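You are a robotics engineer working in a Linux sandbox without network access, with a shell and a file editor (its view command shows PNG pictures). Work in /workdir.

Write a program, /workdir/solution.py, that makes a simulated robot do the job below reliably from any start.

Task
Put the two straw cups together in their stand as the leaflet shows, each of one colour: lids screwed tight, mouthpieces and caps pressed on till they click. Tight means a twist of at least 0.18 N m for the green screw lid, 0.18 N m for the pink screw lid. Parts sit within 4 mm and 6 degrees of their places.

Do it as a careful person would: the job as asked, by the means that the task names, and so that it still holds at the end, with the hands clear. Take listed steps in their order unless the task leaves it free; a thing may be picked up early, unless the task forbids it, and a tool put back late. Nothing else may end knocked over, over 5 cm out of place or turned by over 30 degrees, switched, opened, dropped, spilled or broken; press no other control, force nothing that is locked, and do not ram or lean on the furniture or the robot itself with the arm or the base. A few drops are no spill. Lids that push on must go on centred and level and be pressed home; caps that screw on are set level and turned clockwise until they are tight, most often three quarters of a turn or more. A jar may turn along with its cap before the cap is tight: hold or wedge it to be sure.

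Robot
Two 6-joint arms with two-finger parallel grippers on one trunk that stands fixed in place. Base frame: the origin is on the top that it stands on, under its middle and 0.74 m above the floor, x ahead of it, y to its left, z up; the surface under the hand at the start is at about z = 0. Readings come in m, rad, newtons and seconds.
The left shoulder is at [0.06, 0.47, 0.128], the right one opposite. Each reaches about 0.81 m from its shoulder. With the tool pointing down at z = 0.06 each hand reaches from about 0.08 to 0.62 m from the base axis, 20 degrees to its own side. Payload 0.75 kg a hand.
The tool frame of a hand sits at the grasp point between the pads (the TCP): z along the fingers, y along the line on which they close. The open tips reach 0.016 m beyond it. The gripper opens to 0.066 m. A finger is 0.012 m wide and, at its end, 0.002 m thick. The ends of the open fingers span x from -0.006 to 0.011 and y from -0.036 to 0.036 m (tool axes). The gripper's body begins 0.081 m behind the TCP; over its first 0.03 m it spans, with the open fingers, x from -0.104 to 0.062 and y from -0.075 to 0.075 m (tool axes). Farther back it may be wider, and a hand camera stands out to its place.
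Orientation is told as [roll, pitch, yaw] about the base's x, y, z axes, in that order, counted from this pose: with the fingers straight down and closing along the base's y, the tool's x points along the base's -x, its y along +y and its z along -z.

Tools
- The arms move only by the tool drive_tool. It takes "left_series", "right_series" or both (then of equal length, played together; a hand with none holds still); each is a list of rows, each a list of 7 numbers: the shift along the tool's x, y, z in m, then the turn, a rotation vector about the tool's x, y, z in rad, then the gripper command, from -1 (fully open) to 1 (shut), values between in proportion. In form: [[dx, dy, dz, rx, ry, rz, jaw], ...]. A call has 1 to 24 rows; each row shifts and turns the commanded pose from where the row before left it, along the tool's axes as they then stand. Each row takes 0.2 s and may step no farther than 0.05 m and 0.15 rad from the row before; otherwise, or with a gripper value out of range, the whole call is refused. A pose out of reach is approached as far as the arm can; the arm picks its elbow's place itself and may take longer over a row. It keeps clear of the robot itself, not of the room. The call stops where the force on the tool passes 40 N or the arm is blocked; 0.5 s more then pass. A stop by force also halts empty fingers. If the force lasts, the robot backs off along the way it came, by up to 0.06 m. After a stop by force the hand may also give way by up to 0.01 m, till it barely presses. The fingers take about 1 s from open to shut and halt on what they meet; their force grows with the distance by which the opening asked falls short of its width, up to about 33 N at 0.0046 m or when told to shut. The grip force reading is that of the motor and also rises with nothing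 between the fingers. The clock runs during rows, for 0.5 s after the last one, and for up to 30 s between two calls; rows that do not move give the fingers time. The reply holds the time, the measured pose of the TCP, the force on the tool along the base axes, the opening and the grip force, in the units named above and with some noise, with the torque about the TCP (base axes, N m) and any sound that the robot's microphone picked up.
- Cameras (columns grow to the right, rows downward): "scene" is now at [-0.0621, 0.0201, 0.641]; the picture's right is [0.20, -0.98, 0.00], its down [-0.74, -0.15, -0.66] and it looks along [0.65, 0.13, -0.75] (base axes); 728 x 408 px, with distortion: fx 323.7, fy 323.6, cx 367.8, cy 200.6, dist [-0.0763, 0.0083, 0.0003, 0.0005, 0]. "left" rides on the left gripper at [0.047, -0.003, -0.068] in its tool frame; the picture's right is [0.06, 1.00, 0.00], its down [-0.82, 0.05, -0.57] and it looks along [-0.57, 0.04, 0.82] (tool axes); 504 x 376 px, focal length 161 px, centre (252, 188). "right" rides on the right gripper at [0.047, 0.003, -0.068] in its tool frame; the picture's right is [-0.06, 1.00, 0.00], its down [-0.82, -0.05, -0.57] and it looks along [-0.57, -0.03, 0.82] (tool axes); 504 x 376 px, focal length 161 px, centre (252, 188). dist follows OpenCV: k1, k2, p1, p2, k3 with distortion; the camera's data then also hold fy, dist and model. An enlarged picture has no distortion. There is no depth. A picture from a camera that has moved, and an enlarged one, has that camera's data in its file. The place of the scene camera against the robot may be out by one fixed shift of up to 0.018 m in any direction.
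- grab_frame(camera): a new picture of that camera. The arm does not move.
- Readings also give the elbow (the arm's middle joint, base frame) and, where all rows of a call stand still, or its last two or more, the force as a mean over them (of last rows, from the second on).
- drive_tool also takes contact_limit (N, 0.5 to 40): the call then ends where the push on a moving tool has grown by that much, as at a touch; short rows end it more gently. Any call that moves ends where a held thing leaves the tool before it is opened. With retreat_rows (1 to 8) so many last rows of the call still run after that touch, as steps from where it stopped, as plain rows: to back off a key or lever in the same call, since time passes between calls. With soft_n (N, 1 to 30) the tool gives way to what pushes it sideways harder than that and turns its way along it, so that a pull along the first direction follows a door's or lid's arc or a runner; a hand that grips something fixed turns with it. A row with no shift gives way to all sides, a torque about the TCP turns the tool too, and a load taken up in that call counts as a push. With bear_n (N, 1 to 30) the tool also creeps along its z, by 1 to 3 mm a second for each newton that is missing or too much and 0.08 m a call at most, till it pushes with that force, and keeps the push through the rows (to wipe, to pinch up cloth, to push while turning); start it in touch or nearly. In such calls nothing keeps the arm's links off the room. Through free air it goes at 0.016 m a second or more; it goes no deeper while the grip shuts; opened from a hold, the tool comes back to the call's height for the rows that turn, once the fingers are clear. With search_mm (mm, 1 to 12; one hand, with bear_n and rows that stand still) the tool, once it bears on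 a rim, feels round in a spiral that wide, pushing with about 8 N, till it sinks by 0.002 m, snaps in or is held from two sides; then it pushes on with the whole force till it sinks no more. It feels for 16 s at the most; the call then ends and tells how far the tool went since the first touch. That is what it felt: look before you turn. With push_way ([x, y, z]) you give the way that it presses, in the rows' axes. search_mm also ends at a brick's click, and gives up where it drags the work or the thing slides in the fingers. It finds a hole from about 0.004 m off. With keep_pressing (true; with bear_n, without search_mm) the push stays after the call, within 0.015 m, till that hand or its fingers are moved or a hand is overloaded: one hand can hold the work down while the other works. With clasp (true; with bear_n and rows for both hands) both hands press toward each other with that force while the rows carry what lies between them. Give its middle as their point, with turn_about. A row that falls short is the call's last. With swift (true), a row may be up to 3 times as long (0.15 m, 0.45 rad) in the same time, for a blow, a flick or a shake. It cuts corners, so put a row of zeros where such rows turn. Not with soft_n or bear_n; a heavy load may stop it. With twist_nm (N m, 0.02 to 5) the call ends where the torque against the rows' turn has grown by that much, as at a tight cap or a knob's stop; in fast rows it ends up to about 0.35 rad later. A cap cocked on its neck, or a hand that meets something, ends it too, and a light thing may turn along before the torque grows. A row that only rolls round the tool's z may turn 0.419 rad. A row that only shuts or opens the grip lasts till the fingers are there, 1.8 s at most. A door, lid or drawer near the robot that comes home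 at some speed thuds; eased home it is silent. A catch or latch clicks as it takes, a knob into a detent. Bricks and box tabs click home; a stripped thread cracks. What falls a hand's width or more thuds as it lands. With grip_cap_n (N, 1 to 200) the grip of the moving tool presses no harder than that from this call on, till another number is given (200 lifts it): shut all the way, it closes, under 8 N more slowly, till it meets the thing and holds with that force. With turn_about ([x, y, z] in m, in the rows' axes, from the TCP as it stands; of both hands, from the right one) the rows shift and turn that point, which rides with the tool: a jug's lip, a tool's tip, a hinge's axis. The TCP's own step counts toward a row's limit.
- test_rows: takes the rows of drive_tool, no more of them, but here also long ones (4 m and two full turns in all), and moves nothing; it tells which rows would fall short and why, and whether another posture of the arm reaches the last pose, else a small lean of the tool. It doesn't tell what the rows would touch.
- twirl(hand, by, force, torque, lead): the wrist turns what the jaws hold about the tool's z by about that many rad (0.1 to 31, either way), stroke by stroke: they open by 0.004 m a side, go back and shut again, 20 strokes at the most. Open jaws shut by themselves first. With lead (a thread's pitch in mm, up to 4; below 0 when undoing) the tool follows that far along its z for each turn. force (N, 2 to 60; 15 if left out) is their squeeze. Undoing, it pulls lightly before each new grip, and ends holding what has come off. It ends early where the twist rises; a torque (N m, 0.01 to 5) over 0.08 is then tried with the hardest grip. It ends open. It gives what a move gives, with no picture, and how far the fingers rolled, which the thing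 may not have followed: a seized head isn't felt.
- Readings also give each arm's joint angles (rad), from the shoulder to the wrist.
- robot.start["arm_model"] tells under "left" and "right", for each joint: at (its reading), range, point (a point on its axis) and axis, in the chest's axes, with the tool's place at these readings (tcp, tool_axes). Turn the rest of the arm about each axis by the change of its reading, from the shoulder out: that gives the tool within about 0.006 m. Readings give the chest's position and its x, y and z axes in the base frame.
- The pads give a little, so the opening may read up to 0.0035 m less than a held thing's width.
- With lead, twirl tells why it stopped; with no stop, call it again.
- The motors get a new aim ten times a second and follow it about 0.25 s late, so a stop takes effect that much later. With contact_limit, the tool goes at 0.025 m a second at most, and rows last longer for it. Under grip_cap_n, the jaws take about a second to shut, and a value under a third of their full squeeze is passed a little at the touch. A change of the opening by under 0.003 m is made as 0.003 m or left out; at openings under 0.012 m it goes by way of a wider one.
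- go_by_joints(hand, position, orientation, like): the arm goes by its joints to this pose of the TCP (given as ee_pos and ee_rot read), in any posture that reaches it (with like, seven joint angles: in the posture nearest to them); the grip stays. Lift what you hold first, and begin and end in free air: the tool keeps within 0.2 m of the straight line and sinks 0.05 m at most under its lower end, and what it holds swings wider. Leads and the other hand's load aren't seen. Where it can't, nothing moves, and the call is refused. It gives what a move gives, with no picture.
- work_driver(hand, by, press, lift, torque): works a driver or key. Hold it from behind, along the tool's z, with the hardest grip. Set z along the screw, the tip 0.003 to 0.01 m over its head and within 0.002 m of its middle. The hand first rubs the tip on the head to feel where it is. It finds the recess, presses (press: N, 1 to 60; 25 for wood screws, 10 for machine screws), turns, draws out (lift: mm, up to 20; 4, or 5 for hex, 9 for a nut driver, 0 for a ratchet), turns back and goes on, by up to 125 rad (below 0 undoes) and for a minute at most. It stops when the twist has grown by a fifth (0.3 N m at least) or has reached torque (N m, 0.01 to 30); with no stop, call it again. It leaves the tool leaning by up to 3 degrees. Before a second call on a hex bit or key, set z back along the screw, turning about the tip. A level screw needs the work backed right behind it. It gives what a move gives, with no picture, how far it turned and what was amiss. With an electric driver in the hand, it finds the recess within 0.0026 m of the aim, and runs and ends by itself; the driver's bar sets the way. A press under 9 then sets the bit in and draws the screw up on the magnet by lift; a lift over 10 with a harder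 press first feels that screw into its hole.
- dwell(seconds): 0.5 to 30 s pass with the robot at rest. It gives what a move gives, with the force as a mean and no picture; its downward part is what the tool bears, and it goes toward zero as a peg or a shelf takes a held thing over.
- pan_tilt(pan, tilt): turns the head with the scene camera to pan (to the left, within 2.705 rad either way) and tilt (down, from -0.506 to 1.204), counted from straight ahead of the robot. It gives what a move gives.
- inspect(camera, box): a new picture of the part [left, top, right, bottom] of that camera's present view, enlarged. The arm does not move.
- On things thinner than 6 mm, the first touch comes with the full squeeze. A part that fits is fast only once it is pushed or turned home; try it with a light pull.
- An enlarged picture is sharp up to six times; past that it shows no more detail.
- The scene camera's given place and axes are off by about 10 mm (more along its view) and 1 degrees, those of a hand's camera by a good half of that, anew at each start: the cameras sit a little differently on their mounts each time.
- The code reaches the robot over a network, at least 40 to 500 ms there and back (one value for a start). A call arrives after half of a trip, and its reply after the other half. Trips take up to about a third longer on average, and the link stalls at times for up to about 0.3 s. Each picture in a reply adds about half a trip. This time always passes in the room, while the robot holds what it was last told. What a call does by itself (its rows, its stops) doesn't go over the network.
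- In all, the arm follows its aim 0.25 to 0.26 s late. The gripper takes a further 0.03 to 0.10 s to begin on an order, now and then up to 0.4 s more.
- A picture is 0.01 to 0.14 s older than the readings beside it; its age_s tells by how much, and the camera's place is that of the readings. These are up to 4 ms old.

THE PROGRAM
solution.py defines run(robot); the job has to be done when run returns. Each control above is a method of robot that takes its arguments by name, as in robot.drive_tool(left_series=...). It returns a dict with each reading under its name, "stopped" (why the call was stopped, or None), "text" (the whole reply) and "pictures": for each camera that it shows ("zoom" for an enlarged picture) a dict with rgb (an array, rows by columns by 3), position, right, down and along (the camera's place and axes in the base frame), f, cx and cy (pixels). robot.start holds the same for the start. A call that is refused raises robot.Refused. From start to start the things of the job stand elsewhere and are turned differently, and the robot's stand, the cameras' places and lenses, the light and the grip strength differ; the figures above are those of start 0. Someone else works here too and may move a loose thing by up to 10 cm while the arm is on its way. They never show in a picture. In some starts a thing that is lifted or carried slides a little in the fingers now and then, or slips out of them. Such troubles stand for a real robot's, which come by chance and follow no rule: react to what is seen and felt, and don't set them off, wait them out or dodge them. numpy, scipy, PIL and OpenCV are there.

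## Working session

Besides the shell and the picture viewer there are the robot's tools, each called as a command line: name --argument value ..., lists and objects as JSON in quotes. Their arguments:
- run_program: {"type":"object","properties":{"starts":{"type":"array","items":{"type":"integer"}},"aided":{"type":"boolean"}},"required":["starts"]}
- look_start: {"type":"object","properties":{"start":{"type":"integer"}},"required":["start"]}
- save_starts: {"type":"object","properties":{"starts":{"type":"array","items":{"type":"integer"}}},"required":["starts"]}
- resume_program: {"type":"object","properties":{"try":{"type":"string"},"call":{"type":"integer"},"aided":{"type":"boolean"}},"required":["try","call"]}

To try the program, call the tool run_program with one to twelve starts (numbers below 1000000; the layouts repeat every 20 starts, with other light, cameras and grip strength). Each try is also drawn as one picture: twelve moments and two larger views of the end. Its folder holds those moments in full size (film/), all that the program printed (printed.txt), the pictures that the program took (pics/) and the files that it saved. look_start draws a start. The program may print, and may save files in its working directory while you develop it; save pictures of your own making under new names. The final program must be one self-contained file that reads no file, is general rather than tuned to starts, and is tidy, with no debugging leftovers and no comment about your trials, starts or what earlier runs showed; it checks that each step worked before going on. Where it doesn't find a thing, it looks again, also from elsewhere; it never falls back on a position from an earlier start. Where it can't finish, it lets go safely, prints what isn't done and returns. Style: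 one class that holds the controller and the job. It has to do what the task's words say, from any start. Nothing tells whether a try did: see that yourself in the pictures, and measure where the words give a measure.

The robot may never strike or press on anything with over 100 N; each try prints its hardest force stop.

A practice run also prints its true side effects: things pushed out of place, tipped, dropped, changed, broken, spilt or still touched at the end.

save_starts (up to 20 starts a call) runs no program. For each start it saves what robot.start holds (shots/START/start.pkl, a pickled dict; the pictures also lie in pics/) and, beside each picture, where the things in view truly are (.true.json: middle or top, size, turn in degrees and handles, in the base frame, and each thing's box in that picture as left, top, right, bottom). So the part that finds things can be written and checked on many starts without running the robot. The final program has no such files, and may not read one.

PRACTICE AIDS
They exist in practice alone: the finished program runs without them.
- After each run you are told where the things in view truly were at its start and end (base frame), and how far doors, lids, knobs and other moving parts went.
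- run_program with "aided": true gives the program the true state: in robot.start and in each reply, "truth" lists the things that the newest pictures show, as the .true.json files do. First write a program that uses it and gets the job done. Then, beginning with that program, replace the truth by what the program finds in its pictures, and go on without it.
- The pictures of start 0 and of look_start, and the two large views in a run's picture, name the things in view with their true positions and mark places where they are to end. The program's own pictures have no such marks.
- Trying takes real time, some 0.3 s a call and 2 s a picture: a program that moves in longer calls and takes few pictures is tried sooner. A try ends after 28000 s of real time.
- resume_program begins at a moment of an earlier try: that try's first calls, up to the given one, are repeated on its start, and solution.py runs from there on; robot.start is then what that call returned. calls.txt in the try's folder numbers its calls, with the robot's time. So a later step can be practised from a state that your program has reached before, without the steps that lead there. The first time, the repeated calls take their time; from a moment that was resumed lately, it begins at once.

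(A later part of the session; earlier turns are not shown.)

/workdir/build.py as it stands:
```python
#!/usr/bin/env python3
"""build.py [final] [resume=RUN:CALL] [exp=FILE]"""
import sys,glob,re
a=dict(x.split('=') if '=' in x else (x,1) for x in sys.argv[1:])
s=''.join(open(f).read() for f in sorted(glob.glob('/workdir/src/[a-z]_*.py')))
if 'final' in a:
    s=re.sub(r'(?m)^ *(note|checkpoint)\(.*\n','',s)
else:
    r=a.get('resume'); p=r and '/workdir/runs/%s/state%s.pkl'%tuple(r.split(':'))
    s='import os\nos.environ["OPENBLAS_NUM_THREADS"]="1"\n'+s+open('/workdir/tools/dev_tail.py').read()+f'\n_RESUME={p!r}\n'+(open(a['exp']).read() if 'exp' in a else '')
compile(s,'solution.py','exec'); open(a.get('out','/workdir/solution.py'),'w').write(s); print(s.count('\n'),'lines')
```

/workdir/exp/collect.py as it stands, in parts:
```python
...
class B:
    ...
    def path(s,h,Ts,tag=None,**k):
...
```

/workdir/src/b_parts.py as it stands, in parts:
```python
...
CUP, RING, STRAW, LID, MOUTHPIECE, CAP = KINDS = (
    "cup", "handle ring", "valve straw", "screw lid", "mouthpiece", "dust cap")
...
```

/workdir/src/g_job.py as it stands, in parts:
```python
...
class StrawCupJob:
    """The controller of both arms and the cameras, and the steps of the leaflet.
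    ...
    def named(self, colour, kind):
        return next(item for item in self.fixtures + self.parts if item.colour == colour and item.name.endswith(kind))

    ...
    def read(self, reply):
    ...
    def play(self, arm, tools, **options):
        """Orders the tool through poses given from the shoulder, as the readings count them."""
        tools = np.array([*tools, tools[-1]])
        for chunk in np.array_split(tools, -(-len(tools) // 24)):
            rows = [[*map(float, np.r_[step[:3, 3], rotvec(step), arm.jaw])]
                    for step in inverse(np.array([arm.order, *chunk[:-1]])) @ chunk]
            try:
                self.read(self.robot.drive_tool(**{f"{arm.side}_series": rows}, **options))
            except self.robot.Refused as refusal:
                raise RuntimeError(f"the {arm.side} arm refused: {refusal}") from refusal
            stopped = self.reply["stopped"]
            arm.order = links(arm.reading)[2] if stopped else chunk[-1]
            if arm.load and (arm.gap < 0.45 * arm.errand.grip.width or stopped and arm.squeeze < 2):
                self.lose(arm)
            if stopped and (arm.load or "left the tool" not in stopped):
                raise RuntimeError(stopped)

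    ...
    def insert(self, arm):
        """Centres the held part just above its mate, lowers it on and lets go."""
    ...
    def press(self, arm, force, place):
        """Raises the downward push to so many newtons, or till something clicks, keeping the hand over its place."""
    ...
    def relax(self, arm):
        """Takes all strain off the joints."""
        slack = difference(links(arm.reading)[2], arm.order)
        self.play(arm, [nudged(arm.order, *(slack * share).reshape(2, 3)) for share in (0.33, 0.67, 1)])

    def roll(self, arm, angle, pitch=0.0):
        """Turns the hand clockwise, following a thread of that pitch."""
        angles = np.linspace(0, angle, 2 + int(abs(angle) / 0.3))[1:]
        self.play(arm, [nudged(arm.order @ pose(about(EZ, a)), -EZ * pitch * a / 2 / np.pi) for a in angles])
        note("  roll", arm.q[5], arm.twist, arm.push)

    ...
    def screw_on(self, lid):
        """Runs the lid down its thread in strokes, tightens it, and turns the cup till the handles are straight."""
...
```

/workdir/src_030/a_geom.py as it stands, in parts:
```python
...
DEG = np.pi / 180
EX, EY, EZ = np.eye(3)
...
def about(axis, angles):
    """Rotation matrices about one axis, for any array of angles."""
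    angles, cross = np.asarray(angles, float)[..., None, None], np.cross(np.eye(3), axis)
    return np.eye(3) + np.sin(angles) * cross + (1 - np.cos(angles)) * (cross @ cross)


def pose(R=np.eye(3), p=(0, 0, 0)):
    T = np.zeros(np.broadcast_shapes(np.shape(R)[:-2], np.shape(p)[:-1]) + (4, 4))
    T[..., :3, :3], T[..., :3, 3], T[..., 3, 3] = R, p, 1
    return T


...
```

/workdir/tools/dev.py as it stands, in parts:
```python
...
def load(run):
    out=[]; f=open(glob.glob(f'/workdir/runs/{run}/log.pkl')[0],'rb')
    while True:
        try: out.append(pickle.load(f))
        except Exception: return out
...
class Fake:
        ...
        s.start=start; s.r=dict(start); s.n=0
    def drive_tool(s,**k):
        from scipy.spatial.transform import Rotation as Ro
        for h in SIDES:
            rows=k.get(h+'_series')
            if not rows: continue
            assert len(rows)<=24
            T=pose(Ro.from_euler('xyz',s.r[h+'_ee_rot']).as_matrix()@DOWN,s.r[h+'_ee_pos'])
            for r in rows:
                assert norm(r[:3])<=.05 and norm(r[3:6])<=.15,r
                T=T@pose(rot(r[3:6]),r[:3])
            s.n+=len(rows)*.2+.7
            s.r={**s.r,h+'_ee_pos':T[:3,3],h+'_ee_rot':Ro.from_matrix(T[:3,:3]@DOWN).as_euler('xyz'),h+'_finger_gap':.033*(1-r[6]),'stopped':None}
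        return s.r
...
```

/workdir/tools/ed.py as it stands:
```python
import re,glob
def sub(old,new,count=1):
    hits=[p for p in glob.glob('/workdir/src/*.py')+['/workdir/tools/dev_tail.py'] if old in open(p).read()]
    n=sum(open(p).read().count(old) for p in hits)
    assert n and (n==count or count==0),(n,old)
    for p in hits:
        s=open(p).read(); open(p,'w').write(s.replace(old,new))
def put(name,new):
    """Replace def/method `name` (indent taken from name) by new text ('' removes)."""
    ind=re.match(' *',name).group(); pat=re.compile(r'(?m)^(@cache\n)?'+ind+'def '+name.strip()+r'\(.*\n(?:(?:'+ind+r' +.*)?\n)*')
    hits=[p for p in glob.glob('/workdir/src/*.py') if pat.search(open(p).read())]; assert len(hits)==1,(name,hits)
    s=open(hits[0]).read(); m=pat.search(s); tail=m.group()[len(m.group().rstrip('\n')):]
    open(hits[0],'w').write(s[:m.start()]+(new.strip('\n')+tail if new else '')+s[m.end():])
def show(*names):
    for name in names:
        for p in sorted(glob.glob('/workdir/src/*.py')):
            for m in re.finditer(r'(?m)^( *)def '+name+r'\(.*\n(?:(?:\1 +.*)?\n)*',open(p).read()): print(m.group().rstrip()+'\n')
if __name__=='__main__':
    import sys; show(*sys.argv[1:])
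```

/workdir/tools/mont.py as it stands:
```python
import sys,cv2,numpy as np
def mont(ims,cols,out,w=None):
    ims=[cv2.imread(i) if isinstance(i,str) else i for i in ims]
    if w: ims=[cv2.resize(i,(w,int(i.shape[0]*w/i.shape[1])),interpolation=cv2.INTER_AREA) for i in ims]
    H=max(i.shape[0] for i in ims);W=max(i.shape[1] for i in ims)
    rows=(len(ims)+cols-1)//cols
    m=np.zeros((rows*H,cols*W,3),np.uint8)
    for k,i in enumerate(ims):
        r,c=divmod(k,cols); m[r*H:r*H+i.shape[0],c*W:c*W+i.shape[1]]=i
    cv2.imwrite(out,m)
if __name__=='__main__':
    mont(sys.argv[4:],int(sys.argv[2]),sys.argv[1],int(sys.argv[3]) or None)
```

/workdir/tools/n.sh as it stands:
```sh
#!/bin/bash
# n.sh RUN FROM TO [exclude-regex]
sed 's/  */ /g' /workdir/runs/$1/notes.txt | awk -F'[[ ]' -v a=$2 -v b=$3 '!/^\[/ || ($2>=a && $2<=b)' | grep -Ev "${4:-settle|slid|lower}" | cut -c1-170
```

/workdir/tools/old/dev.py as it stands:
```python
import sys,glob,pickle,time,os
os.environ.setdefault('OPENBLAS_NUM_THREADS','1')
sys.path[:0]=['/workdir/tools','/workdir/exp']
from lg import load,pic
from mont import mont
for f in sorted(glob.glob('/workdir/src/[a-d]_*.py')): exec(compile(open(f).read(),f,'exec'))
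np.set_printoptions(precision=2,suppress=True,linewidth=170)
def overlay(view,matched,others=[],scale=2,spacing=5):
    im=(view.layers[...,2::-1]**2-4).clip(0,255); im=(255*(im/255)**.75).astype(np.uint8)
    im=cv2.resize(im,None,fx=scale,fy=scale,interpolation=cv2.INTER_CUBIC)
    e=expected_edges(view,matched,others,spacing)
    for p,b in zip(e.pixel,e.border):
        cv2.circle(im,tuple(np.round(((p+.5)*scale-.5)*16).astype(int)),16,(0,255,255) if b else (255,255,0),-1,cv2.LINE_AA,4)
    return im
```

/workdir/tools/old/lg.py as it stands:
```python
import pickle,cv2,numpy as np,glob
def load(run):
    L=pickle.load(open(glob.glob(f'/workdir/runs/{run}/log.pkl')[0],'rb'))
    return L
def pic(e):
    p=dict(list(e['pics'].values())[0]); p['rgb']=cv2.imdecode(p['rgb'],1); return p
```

```bash
cd /workdir/tools; cat > t25.py <<'E'
from dev import *
import re,collections
L=load('036_start204')
print(L[603][2]['text'][:600]); print([k for k in L[603][2]]); print('---'); print(L[602][2]['text'][:200]); print('...',L[603][2]['text'][-500:])
c=collections.Counter(); ex={}
for d in sorted(glob.glob('/workdir/runs/03[016]_*')+glob.glob('/workdir/runs/02[78]_*')):
    f=open(d+'/log.pkl','rb'); i=-1
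    while True:
        try: n,k,r=pickle.load(f); i+=1
        except Exception: break
        if n!='drive_tool': continue
        for l in r['text'].split('\n'):
            if re.match(r'(left|right)_|time|chest|head',l): continue
            key=(re.sub(r'-?[\d.]+','#',l).replace('left','S').replace('right','S')[:260],bool(r['stopped'])); c[key]+=1; ex[key]=(d[-12:],i)
for k,v in c.most_common(30): print(v,k,ex[k])
E
python3 t25.py
```

```text
time: 928.2
left_ee_pos: [0.2705, 0.4673, 0.2862]
left_ee_rot: [-0.042, 0.03, 0.024]
left_contact_force: [0.5, -0.3, 0.5]
left_torque: [-0.03, -0.05, 0.03]
left_finger_gap: 0.0499
left_grasp_force: 0.1
left_joint angles: [-0.028, -0.45, 0.0, 1.813, 0.044, 1.808, 0.005]
left_elbow: [-0.0171, 0.4682, 0.424]
right_ee_pos: [0.3542, -0.0655, 0.1323]
right_ee_rot: [0.031, -0.014, -0.621]
right_contact_force: [-4.4, -5.3, -0.1]
right_torque: [0.21, -0.17, 0.06]
right_finger_gap: 0.0367
right_grasp_force: 31.0
right_joint angles: [0.948, 0.497, 0.0, 1.178, -0.014, 1.435, 1.571]
right_elbow: [0.1742, -
['stopped', 'text', 'time', 'left_ee_pos', 'left_ee_rot', 'left_contact_force', 'left_torque', 'left_finger_gap', 'left_grasp_force', 'left_joint angles', 'left_elbow', 'right_ee_pos', 'right_ee_rot', 'right_contact_force', 'right_torque', 'right_finger_gap', 'right_grasp_force', 'right_joint angles', 'right_elbow', "right joints allow a turn about the tool's z of", 'chest position', 'chest axes', 'head pan, tilt', 'stops so far', 'truth', 'pictures']
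---
time: 926.4
left_ee_pos: [0.2705, 0.4673, 0.2862]
left_ee_rot: [-0.042, 0.03, 0.024]
left_contact_force: [0.3, -0.3, 0.5]
left_torque: [-0.02, 0.03, 0.0]
left_finger_gap: 0.0499
left_grasp_force: 0.0

... right_ee_rot: [0.031, -0.014, -0.621]
right_contact_force: [-4.4, -5.3, -0.1]
right_torque: [0.21, -0.17, 0.06]
right_finger_gap: 0.0367
right_grasp_force: 31.0
right_joint angles: [0.948, 0.497, 0.0, 1.178, -0.014, 1.435, 1.571]
right_elbow: [0.1742, -0.311, 0.3629]
right joints allow a turn about the tool's z of: [1.396, -4.538]
chest position: [0.0, 0.0002, 0.1281]
chest axes: [[1.0, 0.0, 0.0], [0.0, 1.0, 0.0], [0.0, 0.0, 1.0]]
head pan, tilt: [0.051, 1.0]
stops so far: 2, the hardest at 42 N
29713 ("S joints allow a turn about the tool's z of: [#, #]", False) ('036_start209', 850)
2089 ('stops so far: #, the hardest at # N', False) ('036_start204', 953)
168 ('heard: snap', False) ('036_start209', 845)
40 ("S joints allow a turn about the tool's z of: [#, #]", True) ('036_start209', 706)
26 ('heard: thud', False) ('031_start111', 889)
24 ('stopped in row # (S hand): the held thing S the tool; the commanded pose is now the measured one', True) ('036_start209', 706)
21 ("S hand out of reach, approached as far as the arm can: row # (row #: the arm would meet the robot's body; short by # m and # rad)", False) ('031_start108', 175)
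18 ('stops so far: #, the hardest at # N', True) ('036_start204', 592)
15 ('stopped in row # (S hand): the force on the tool passed its limit at # N (the readings are from after the stop); the commanded pose is now the measured one', True) ('036_start204', 592)
2 ('heard: thud', True) ('/030_start12', 742)
2 ('heard: thud, thud', False) ('031_start105', 600)
1 ('the S upper arm leant on something, up to # N', True) ('/027_start17', 48)
1 ('hardest press of base, trunk or arm so far: # N', True) ('/027_start17', 48)
1 ('stops so far: #', True) ('/027_start17', 48)
1 ('stopped in row # (S hand): the arm was blocked (upper arm on something outside); the commanded pose is now the measured one', True) ('/027_start17', 48)
1 ('heard: thud, thud, thud', True) ('031_start110', 1064)
1 ('heard: snap', True) ('036_start209', 706)
```

```bash
cd /workdir
ls runs/036_start204/state[45]*; tools/n.sh 036_start204 500 585 'settle|press|lower|slid|measure' | cut -c1-120; python3 - <<'E'
import sys; sys.path.insert(0,'tools')
from dev import *
L=load('036_start204'); print([L[i][2].get('stops so far') for i in (591,592,603,615)])
E
cd tools; cat > /tmp/e.py <<'E'
from ed import *
sub("""            try:
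                self.read(self.robot.drive_tool(""","""            stops = self.reply.get("stops so far")
            try:
                self.read(self.robot.drive_tool(""")
sub("""            stopped = self.reply["stopped"]
""","""            stopped = self.reply["stopped"] or self.reply.get("stops so far") != stops and "stopped by force"
""")
E
PYTHONPATH=. python3 /tmp/e.py
```

```text
runs/036_start204/state415.pkl
runs/036_start204/state476.pkl
runs/036_start204/state51.pkl
runs/036_start204/state532.pkl
[502 o117] off pink screw lid [-0.06 0.03 29.66] 1.04 0.00 mate [ -0.26 -67.51 19.04] 0.29
[515 o119] off pink screw lid [ 0. 0.53 19.98] 0.54 0.00 mate [ -0.29 -67.45 19.04] 0.31
[532 o121] off pink screw lid [-0.49 -0.71 -0.48] 0.11 0.00 mate [ 0. -68.39 19.03] 0.75
[532 o121] checkpoint 817.00
[536 o123] off pink screw lid [-0.27 -0.56 -0.32] 0.14 0.00 mate [ -0.68 -68.5 19.05] 0.95
[539 o125] off pink screw lid [-0.19 -0.48 -0.65] 0.24 0.00 mate [ -0.7 -68.5 19.04] 0.93
[550 o125] roll 2.84 0.00 8.90
[554 o125] roll -2.74 -0.07 0.40
[555 o125] handles -2.63 (45 -27 -50 -46 -20 -8 1 0 1 5 1 0 -19 -48 -57 -59 -52 48)
[558 o127] off pink screw lid [ 0.07 -0.56 -4.18] 0.20 0.00 mate [ -0.97 -68.72 19.03] 1.26
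[572 o127] roll 1.18 0.05 9.50
[577 o127] roll 1.25 0.06 26.80
[585 o127] roll 1.36 0.19 19.70
['1, the hardest at 42 N', '2, the hardest at 42 N', '2, the hardest at 42 N', None]
```

```bash
cd /workdir; cat > exp/e7.py <<'E'
def _experiment(job):
    def yaw(self,c):
        t={x['name']:x for x in self.reply['truth']}
        return [t[n]['yaw'] if n in t else None for n in (c+' cup',c+' screw lid')]
    def tighten(self,arm):
        place=arm.pose
        for force,tw,step in _PLAN:
            with suppress(RuntimeError): self.press(arm,force,place)
            f0,q0,t0,y0=arm.push,arm.q[5],arm.twist,yaw(self,'pink'); msg=''
            try: self.play(arm,[arm.order@pose(about(EZ,step*k)) for k in range(1,int(.25/step))],twist_nm=tw)
            except RuntimeError as e: msg=str(e)
            print(force,tw,step,'F',f0,arm.push,'turn %.1f tw %.2f %.2f'%((arm.q[5]-q0)/DEG,t0,arm.twist),y0,yaw(self,'pink'),msg[:150 if tw==.2 else 60])
            self.relax(arm)
            if arm.q[5]>2.3: self.roll(arm,-1)
        raise KeyError
    StrawCupJob.tighten=tighten
    with suppress(KeyError): job.screw_on(job.named('pink',LID))
_PLAN=[(20,.2,.02),(20,.25,.02),(20,.3,.02),(20,.35,.02),(26,.3,.02),(26,.35,.02),(26,.4,.02),(14,.2,.02),(14,.25,.02),(8,.2,.02)]
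E
./build.py resume=036_start204:532 exp=exp/e7.py
```

```text
2050 lines
```

resume_program --try "036_start204" --call 532 --aided true

```text
start 204: the program ran to its end; ended at 972 s after 91 calls; force stops 0; side effects: cups pink lid is still touched; picture: runs/037_start204/film.png
truly, at the start (base frame, m): green cup middle [0.127, 0.084, 0.046], turned 166.0 degrees; green handle ring middle [0.394, 0.352, 0.028], turned -120.0 degrees; green valve straw middle [0.475, 0.228, 0.024], turned -75.0 degrees; pink cup middle [0.463, -0.036, 0.055], turned 121.0 degrees; pink handle ring middle [0.438, -0.285, 0.039], turned -90.0 degrees; pink valve straw middle [0.162, -0.205, 0.057], turned 94.0 degrees; green screw lid middle [0.275, 0.29, 0.023], turned -90.0 degrees; green mouthpiece middle [0.476, -0.125, 0.017], turned -65.0 degrees; green dust cap middle [0.526, 0.323, 0.025], turned -36.0 degrees; pink screw lid middle [0.275, -0.29, 0.023], turned -90.0 degrees; pink mouthpiece middle [0.26, 0.028, 0.017], turned -2.0 degrees; pink dust cap middle [0.224, -0.025, 0.031], turned -68.0 degrees; white cup stand middle [0.36, 0.0, 0.024], turned -90.0 degrees; straw cup board middle [0.36, 0.0, 0.044], turned -90.0 degrees; straw cup leaflet middle [0.637, 0.003, 0.133], turned -90.0 degrees
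truly, at the end (base frame, m): green cup middle [0.361, 0.07, 0.065], turned -170.0 degrees; green handle ring middle [0.362, 0.07, 0.074], turned -90.0 degrees; green valve straw middle [0.361, 0.069, 0.088], turned -72.0 degrees; pink cup middle [0.363, -0.066, 0.065], turned 168.0 degrees; pink handle ring middle [0.364, -0.066, 0.075], turned -45.0 degrees; pink valve straw middle [0.363, -0.066, 0.088], turned 127.0 degrees; green screw lid middle [0.361, 0.07, 0.111], turned 72.0 degrees; green mouthpiece middle [0.476, -0.125, 0.017], turned -65.0 degrees; green dust cap middle [0.526, 0.323, 0.025], turned -36.0 degrees; pink screw lid middle [0.364, -0.067, 0.114], turned 38.0 degrees; pink mouthpiece middle [0.26, 0.028, 0.017], turned -2.0 degrees; pink dust cap middle [0.105, 0.346, 0.022], turned -74.0 degrees; white cup stand middle [0.362, 0.001, 0.024], turned -90.0 degrees; straw cup board middle [0.36, 0.0, 0.044], turned -90.0 degrees; straw cup leaflet middle [0.637, 0.003, 0.133], turned -90.0 degrees; yellow t-shirt middle [0.335, 0.618, 0.032], its own corners (two of the hem, then the upper outer ends) [[0.34, 0.539, 0.001], [0.332, 0.611, 0.001], [0.434, 0.667, 0.001], [0.259, 0.563, 0.001]], the middle of its top edge [0.358, 0.702, 0.005], 21% lying open
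20 0.2 0.02 F 19.6 17.1 turn 9.1 tw 0.03 0.03 [122.0, -34.0] [121.0, -44.0] 
20 0.25 0.02 F 19.5 21.0 turn 12.4 tw 0.04 0.05 [164.0, 16.0] [163.0, 4.0] 
20 0.3 0.02 F 22.8 21.1 turn 12.0 tw 0.04 0.02 [164.0, 6.0] [164.0, -6.0] 
20 0.35 0.02 F 19.2 19.7 turn 11.9 tw -0.10 0.02 [163.0, 53.0] [162.0, 41.0] 
26 0.3 0.02 F 27.7 30.4 turn 12.1 tw -0.02 0.04 [163.0, 43.0] [163.0, 31.0] 
26 0.35 0.02 F 28.4 28.2 turn 11.8 tw -0.04 0.10 [163.0, 33.0] [163.0, 21.0] 
26 0.4 0.02 F 25.3 22.8 turn 12.3 tw 0.01 -0.01 [164.0, 23.0] [163.0, 11.0] 
14 0.2 0.02 F 13.1 10.4 turn 12.1 tw 0.01 0.00 [163.0, 12.0] [163.0, 0.0] 
14 0.25 0.02 F 16.3 16.1 turn 12.1 tw -0.02 0.06 [163.0, 2.0] [163.0, -10.0] 
8 0.2 0.02 F 10.0 8.9 turn 12.1 tw -0.04 -0.01 [167.0, 49.0] [167.0, 37.0]
```

```bash
cd /workdir; sed -i 's/        place=arm.pose$/        place=arm.pose\n        if arm.q[5]>2.7: return False/; s/if arm.q\[5\]>2.3: self.roll(arm,-1)/if arm.q[5]>2.5: self.roll(arm,-.8)/' exp/e7.py; ./build.py resume=036_start204:532 exp=exp/e7.py
```

```text
2051 lines
```

resume_program --try "036_start204" --call 532 --aided true

```text
start 204: the program ran to its end; ended at 1016 s after 118 calls; force stops 0; side effects: cups pink lid is still touched; picture: runs/038_start204/film.png
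truly, at the start (base frame, m): green cup middle [0.127, 0.084, 0.046], turned 166.0 degrees; green handle ring middle [0.394, 0.352, 0.028], turned -120.0 degrees; green valve straw middle [0.475, 0.228, 0.024], turned -75.0 degrees; pink cup middle [0.463, -0.036, 0.055], turned 121.0 degrees; pink handle ring middle [0.438, -0.285, 0.039], turned -90.0 degrees; pink valve straw middle [0.162, -0.205, 0.057], turned 94.0 degrees; green screw lid middle [0.275, 0.29, 0.023], turned -90.0 degrees; green mouthpiece middle [0.476, -0.125, 0.017], turned -65.0 degrees; green dust cap middle [0.526, 0.323, 0.025], turned -36.0 degrees; pink screw lid middle [0.275, -0.29, 0.023], turned -90.0 degrees; pink mouthpiece middle [0.26, 0.028, 0.017], turned -2.0 degrees; pink dust cap middle [0.224, -0.025, 0.031], turned -68.0 degrees; white cup stand middle [0.36, 0.0, 0.024], turned -90.0 degrees; straw cup board middle [0.36, 0.0, 0.044], turned -90.0 degrees; straw cup leaflet middle [0.637, 0.003, 0.133], turned -90.0 degrees
truly, at the end (base frame, m): green cup middle [0.359, 0.068, 0.065], turned -171.0 degrees; green handle ring middle [0.36, 0.068, 0.074], turned -91.0 degrees; green valve straw middle [0.359, 0.067, 0.088], turned -73.0 degrees; pink cup middle [0.357, -0.07, 0.065], turned 81.0 degrees; pink handle ring middle [0.357, -0.069, 0.074], turned -136.0 degrees; pink valve straw middle [0.358, -0.069, 0.088], turned 38.0 degrees; green screw lid middle [0.359, 0.068, 0.111], turned 71.0 degrees; green mouthpiece middle [0.476, -0.125, 0.017], turned -65.0 degrees; green dust cap middle [0.526, 0.323, 0.025], turned -36.0 degrees; pink screw lid middle [0.357, -0.07, 0.111], turned 55.0 degrees; pink mouthpiece middle [0.26, 0.028, 0.017], turned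 -2.0 degrees; pink dust cap middle [0.105, 0.346, 0.022], turned -74.0 degrees; white cup stand middle [0.358, -0.001, 0.024], turned -91.0 degrees; straw cup board middle [0.36, 0.0, 0.044], turned -90.0 degrees; straw cup leaflet middle [0.637, 0.003, 0.133], turned -90.0 degrees; yellow t-shirt middle [0.335, 0.618, 0.032], its own corners (two of the hem, then the upper outer ends) [[0.34, 0.539, 0.001], [0.332, 0.611, 0.001], [0.434, 0.667, 0.001], [0.259, 0.563, 0.001]], the middle of its top edge [0.358, 0.702, 0.005], 21% lying open
20 0.2 0.02 F 23.2 20.9 turn 12.6 tw 0.00 0.05 [112.0, 104.0] [112.0, 92.0] 
20 0.25 0.02 F 22.6 6.7 turn 5.4 tw -0.01 -0.03 [112.0, 92.0] [110.0, 86.0] stopped in row 7 (right hand): the torque grew by the amount
20 0.3 0.02 F 21.4 5.6 turn 2.6 tw 0.04 0.03 [111.0, 87.0] [109.0, 84.0] stopped in row 5 (right hand): the torque grew by the amount
20 0.35 0.02 F 21.2 5.0 turn 6.0 tw 0.05 0.00 [109.0, 85.0] [105.0, 81.0] stopped in row 9 (right hand): the torque grew by the amount
26 0.3 0.02 F 25.8 28.0 turn 11.5 tw -0.02 0.12 [106.0, 82.0] [101.0, 76.0] 
26 0.35 0.02 F 28.1 27.0 turn 11.4 tw -0.01 0.17 [102.0, 77.0] [98.0, 73.0] 
26 0.4 0.02 F 25.8 25.8 turn 11.0 tw -0.02 0.22 [98.0, 73.0] [90.0, 65.0] 
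14 0.2 0.02 F 15.1 3.2 turn 1.4 tw -0.01 -0.07 [90.0, 65.0] [89.0, 63.0] stopped in row 4 (right hand): the torque grew by the amount asked; the commanded pose is now the measured one
14 0.25 0.02 F 17.7 4.6 turn 4.8 tw 0.02 -0.06 [89.0, 64.0] [85.0, 59.0] stopped in row 7 (right hand): the torque grew by the amount
8 0.2 0.02 F 12.6 4.3 turn 5.0 tw 0.00 -0.06 [85.0, 60.0] [80.0, 55.0] stopped in row 7 (right hand): the torque grew by the amount asked; the commanded pose is now the measured one
```

```bash
cd /workdir/tools
python3 - <<'E'
from dev import *
L=load('038_start204')
for i,(n,k,r) in enumerate(L):
    if n!='drive_tool' or i<45: continue
    if 'twist_nm' in k or i+1<len(L) and 'twist_nm' in L[i+1][1]:
        t={x['name']:x for x in r['truth']}; s='right'
        print(i,k.get('twist_nm'),np.array(r[s+'_ee_pos'])*1e3,np.array(r[s+'_ee_rot'])/DEG,r[s+'_contact_force'],r[s+'_torque'],r[s+'_finger_gap'],r[s+'_grasp_force'],t['pink screw lid']['centre'],t['pink screw lid']['yaw'],t['pink cup']['yaw'],t['pink screw lid']['tilt'])
E
```

```text
50 None [355.9 -63.8 131.2] [  1.43  -1.72 -15.99] [4.0, 5.4, 23.2] [-0.49, 0.17, -0.01] 0.0367 31.2 [0.359, -0.068, 0.111] 104.0 112.0 1
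51 0.2 [355.7 -63.7 131. ] [  1.55  -1.32 -28.59] [0.7, 1.7, 20.9] [-0.36, 0.13, 0.04] 0.0367 31.4 [0.359, -0.068, 0.111] 92.0 112.0 1
58 None [356.3 -64.  131.1] [  1.72  -0.97 -28.59] [3.8, 6.6, 22.6] [-0.45, 0.19, -0.02] 0.0367 30.4 [0.359, -0.068, 0.111] 92.0 112.0 0
59 0.25 [356.  -64.  131.4] [  1.83  -0.97 -33.92] [1.7, 3.7, 6.7] [-0.23, 0.27, -0.03] 0.0367 30.8 [0.359, -0.068, 0.111] 86.0 110.0 1
65 None [355.5 -64.4 131. ] [  1.89  -0.92 -33.4 ] [3.7, 5.4, 21.4] [-0.35, 0.18, 0.03] 0.0367 30.6 [0.358, -0.069, 0.111] 87.0 111.0 1
66 0.3 [355.5 -64.5 131.3] [  2.01  -0.8  -35.98] [2.5, 4.4, 5.6] [-0.18, 0.22, 0.03] 0.0367 31.0 [0.359, -0.069, 0.111] 84.0 109.0 1
72 None [355.4 -64.7 131. ] [  1.89  -0.63 -35.41] [1.7, 2.4, 21.2] [-0.27, 0.11, 0.04] 0.0367 31.1 [0.358, -0.069, 0.111] 85.0 109.0 1
73 0.35 [355.8 -64.4 131.3] [  1.95  -0.4  -41.48] [2.3, 5.1, 5.0] [-0.23, 0.28, 0.0] 0.0367 30.9 [0.359, -0.069, 0.111] 81.0 105.0 1
82 None [355.1 -64.8 130.9] [  1.89  -0.23 -40.68] [-1.6, -1.0, 25.8] [-0.13, 0.03, -0.02] 0.0367 30.8 [0.358, -0.069, 0.111] 82.0 106.0 1
83 0.3 [356.1 -65.3 130.9] [  1.89   0.23 -52.31] [0.3, 2.6, 28.0] [-0.24, 0.18, 0.12] 0.0365 31.4 [0.358, -0.069, 0.111] 76.0 101.0 1
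92 None [355.9 -65.7 130.5] [  1.78   0.11 -51.91] [1.2, 1.9, 28.1] [-0.18, 0.26, -0.01] 0.0365 31.2 [0.358, -0.069, 0.111] 77.0 102.0 1
93 0.35 [356.2 -66.5 130.7] [  1.72   0.29 -63.31] [2.4, 1.0, 27.0] [0.05, 0.04, 0.17] 0.0358 31.2 [0.358, -0.07, 0.111] 73.0 98.0 0
100 None [355.7 -66.6 130.8] [  1.66   0.29 -63.08] [2.4, 2.8, 25.8] [0.0, 0.16, -0.02] 0.0358 30.9 [0.358, -0.07, 0.111] 73.0 98.0 0
101 0.4 [355.6 -66.6 130.9] [  1.43   0.52 -74.08] [1.4, 0.9, 25.8] [-0.08, 0.03, 0.22] 0.0358 31.1 [0.357, -0.07, 0.111] 65.0 90.0 0
105 None [355.5 -66.4 131. ] [  1.49   0.57 -73.8 ] [2.7, 4.0, 15.1] [-0.19, 0.16, -0.01] 0.0358 31.3 [0.357, -0.07, 0.111] 65.0 90.0 0
106 0.2 [355.1 -66.5 131.3] [  1.6    0.63 -75.17] [1.3, 2.2, 3.2] [-0.05, 0.14, -0.07] 0.0358 30.8 [0.357, -0.07, 0.111] 63.0 89.0 0
111 None [355.3 -66.4 131. ] [  1.49   0.52 -74.71] [2.2, 4.6, 17.7] [-0.25, 0.2, 0.02] 0.0358 31.2 [0.357, -0.07, 0.111] 64.0 89.0 0
112 0.25 [354.8 -66.5 131.1] [  1.6    0.63 -79.41] [3.1, 4.4, 4.6] [-0.13, 0.19, -0.06] 0.0358 31.2 [0.357, -0.07, 0.111] 59.0 85.0 0
116 None [354.9 -66.4 130.9] [  1.6    0.63 -78.78] [2.5, 2.2, 12.6] [-0.19, 0.23, 0.0] 0.0358 30.6 [0.357, -0.07, 0.111] 60.0 85.0 0
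117 0.2 [355.1 -66.7 131.1] [  1.72   0.8  -83.77] [2.3, 3.6, 4.3] [-0.2, 0.2, -0.06] 0.0358 30.7 [0.357, -0.07, 0.111] 55.0 80.0 0
```

```bash
cd /workdir; wc -l src/*.py; ls runs | tail -15
```

```text
   203 src/a_geom.py
    86 src/b_parts.py
   328 src/c_vision.py
   227 src/d_find.py
   132 src/e_arm.py
   122 src/f_plan.py
   822 src/g_job.py
  1920 total
033_start110
034_start110
035_start110
036_start200
036_start201
036_start202
036_start203
036_start204
036_start205
036_start206
036_start207
036_start208
036_start209
037_start204
038_start204
```

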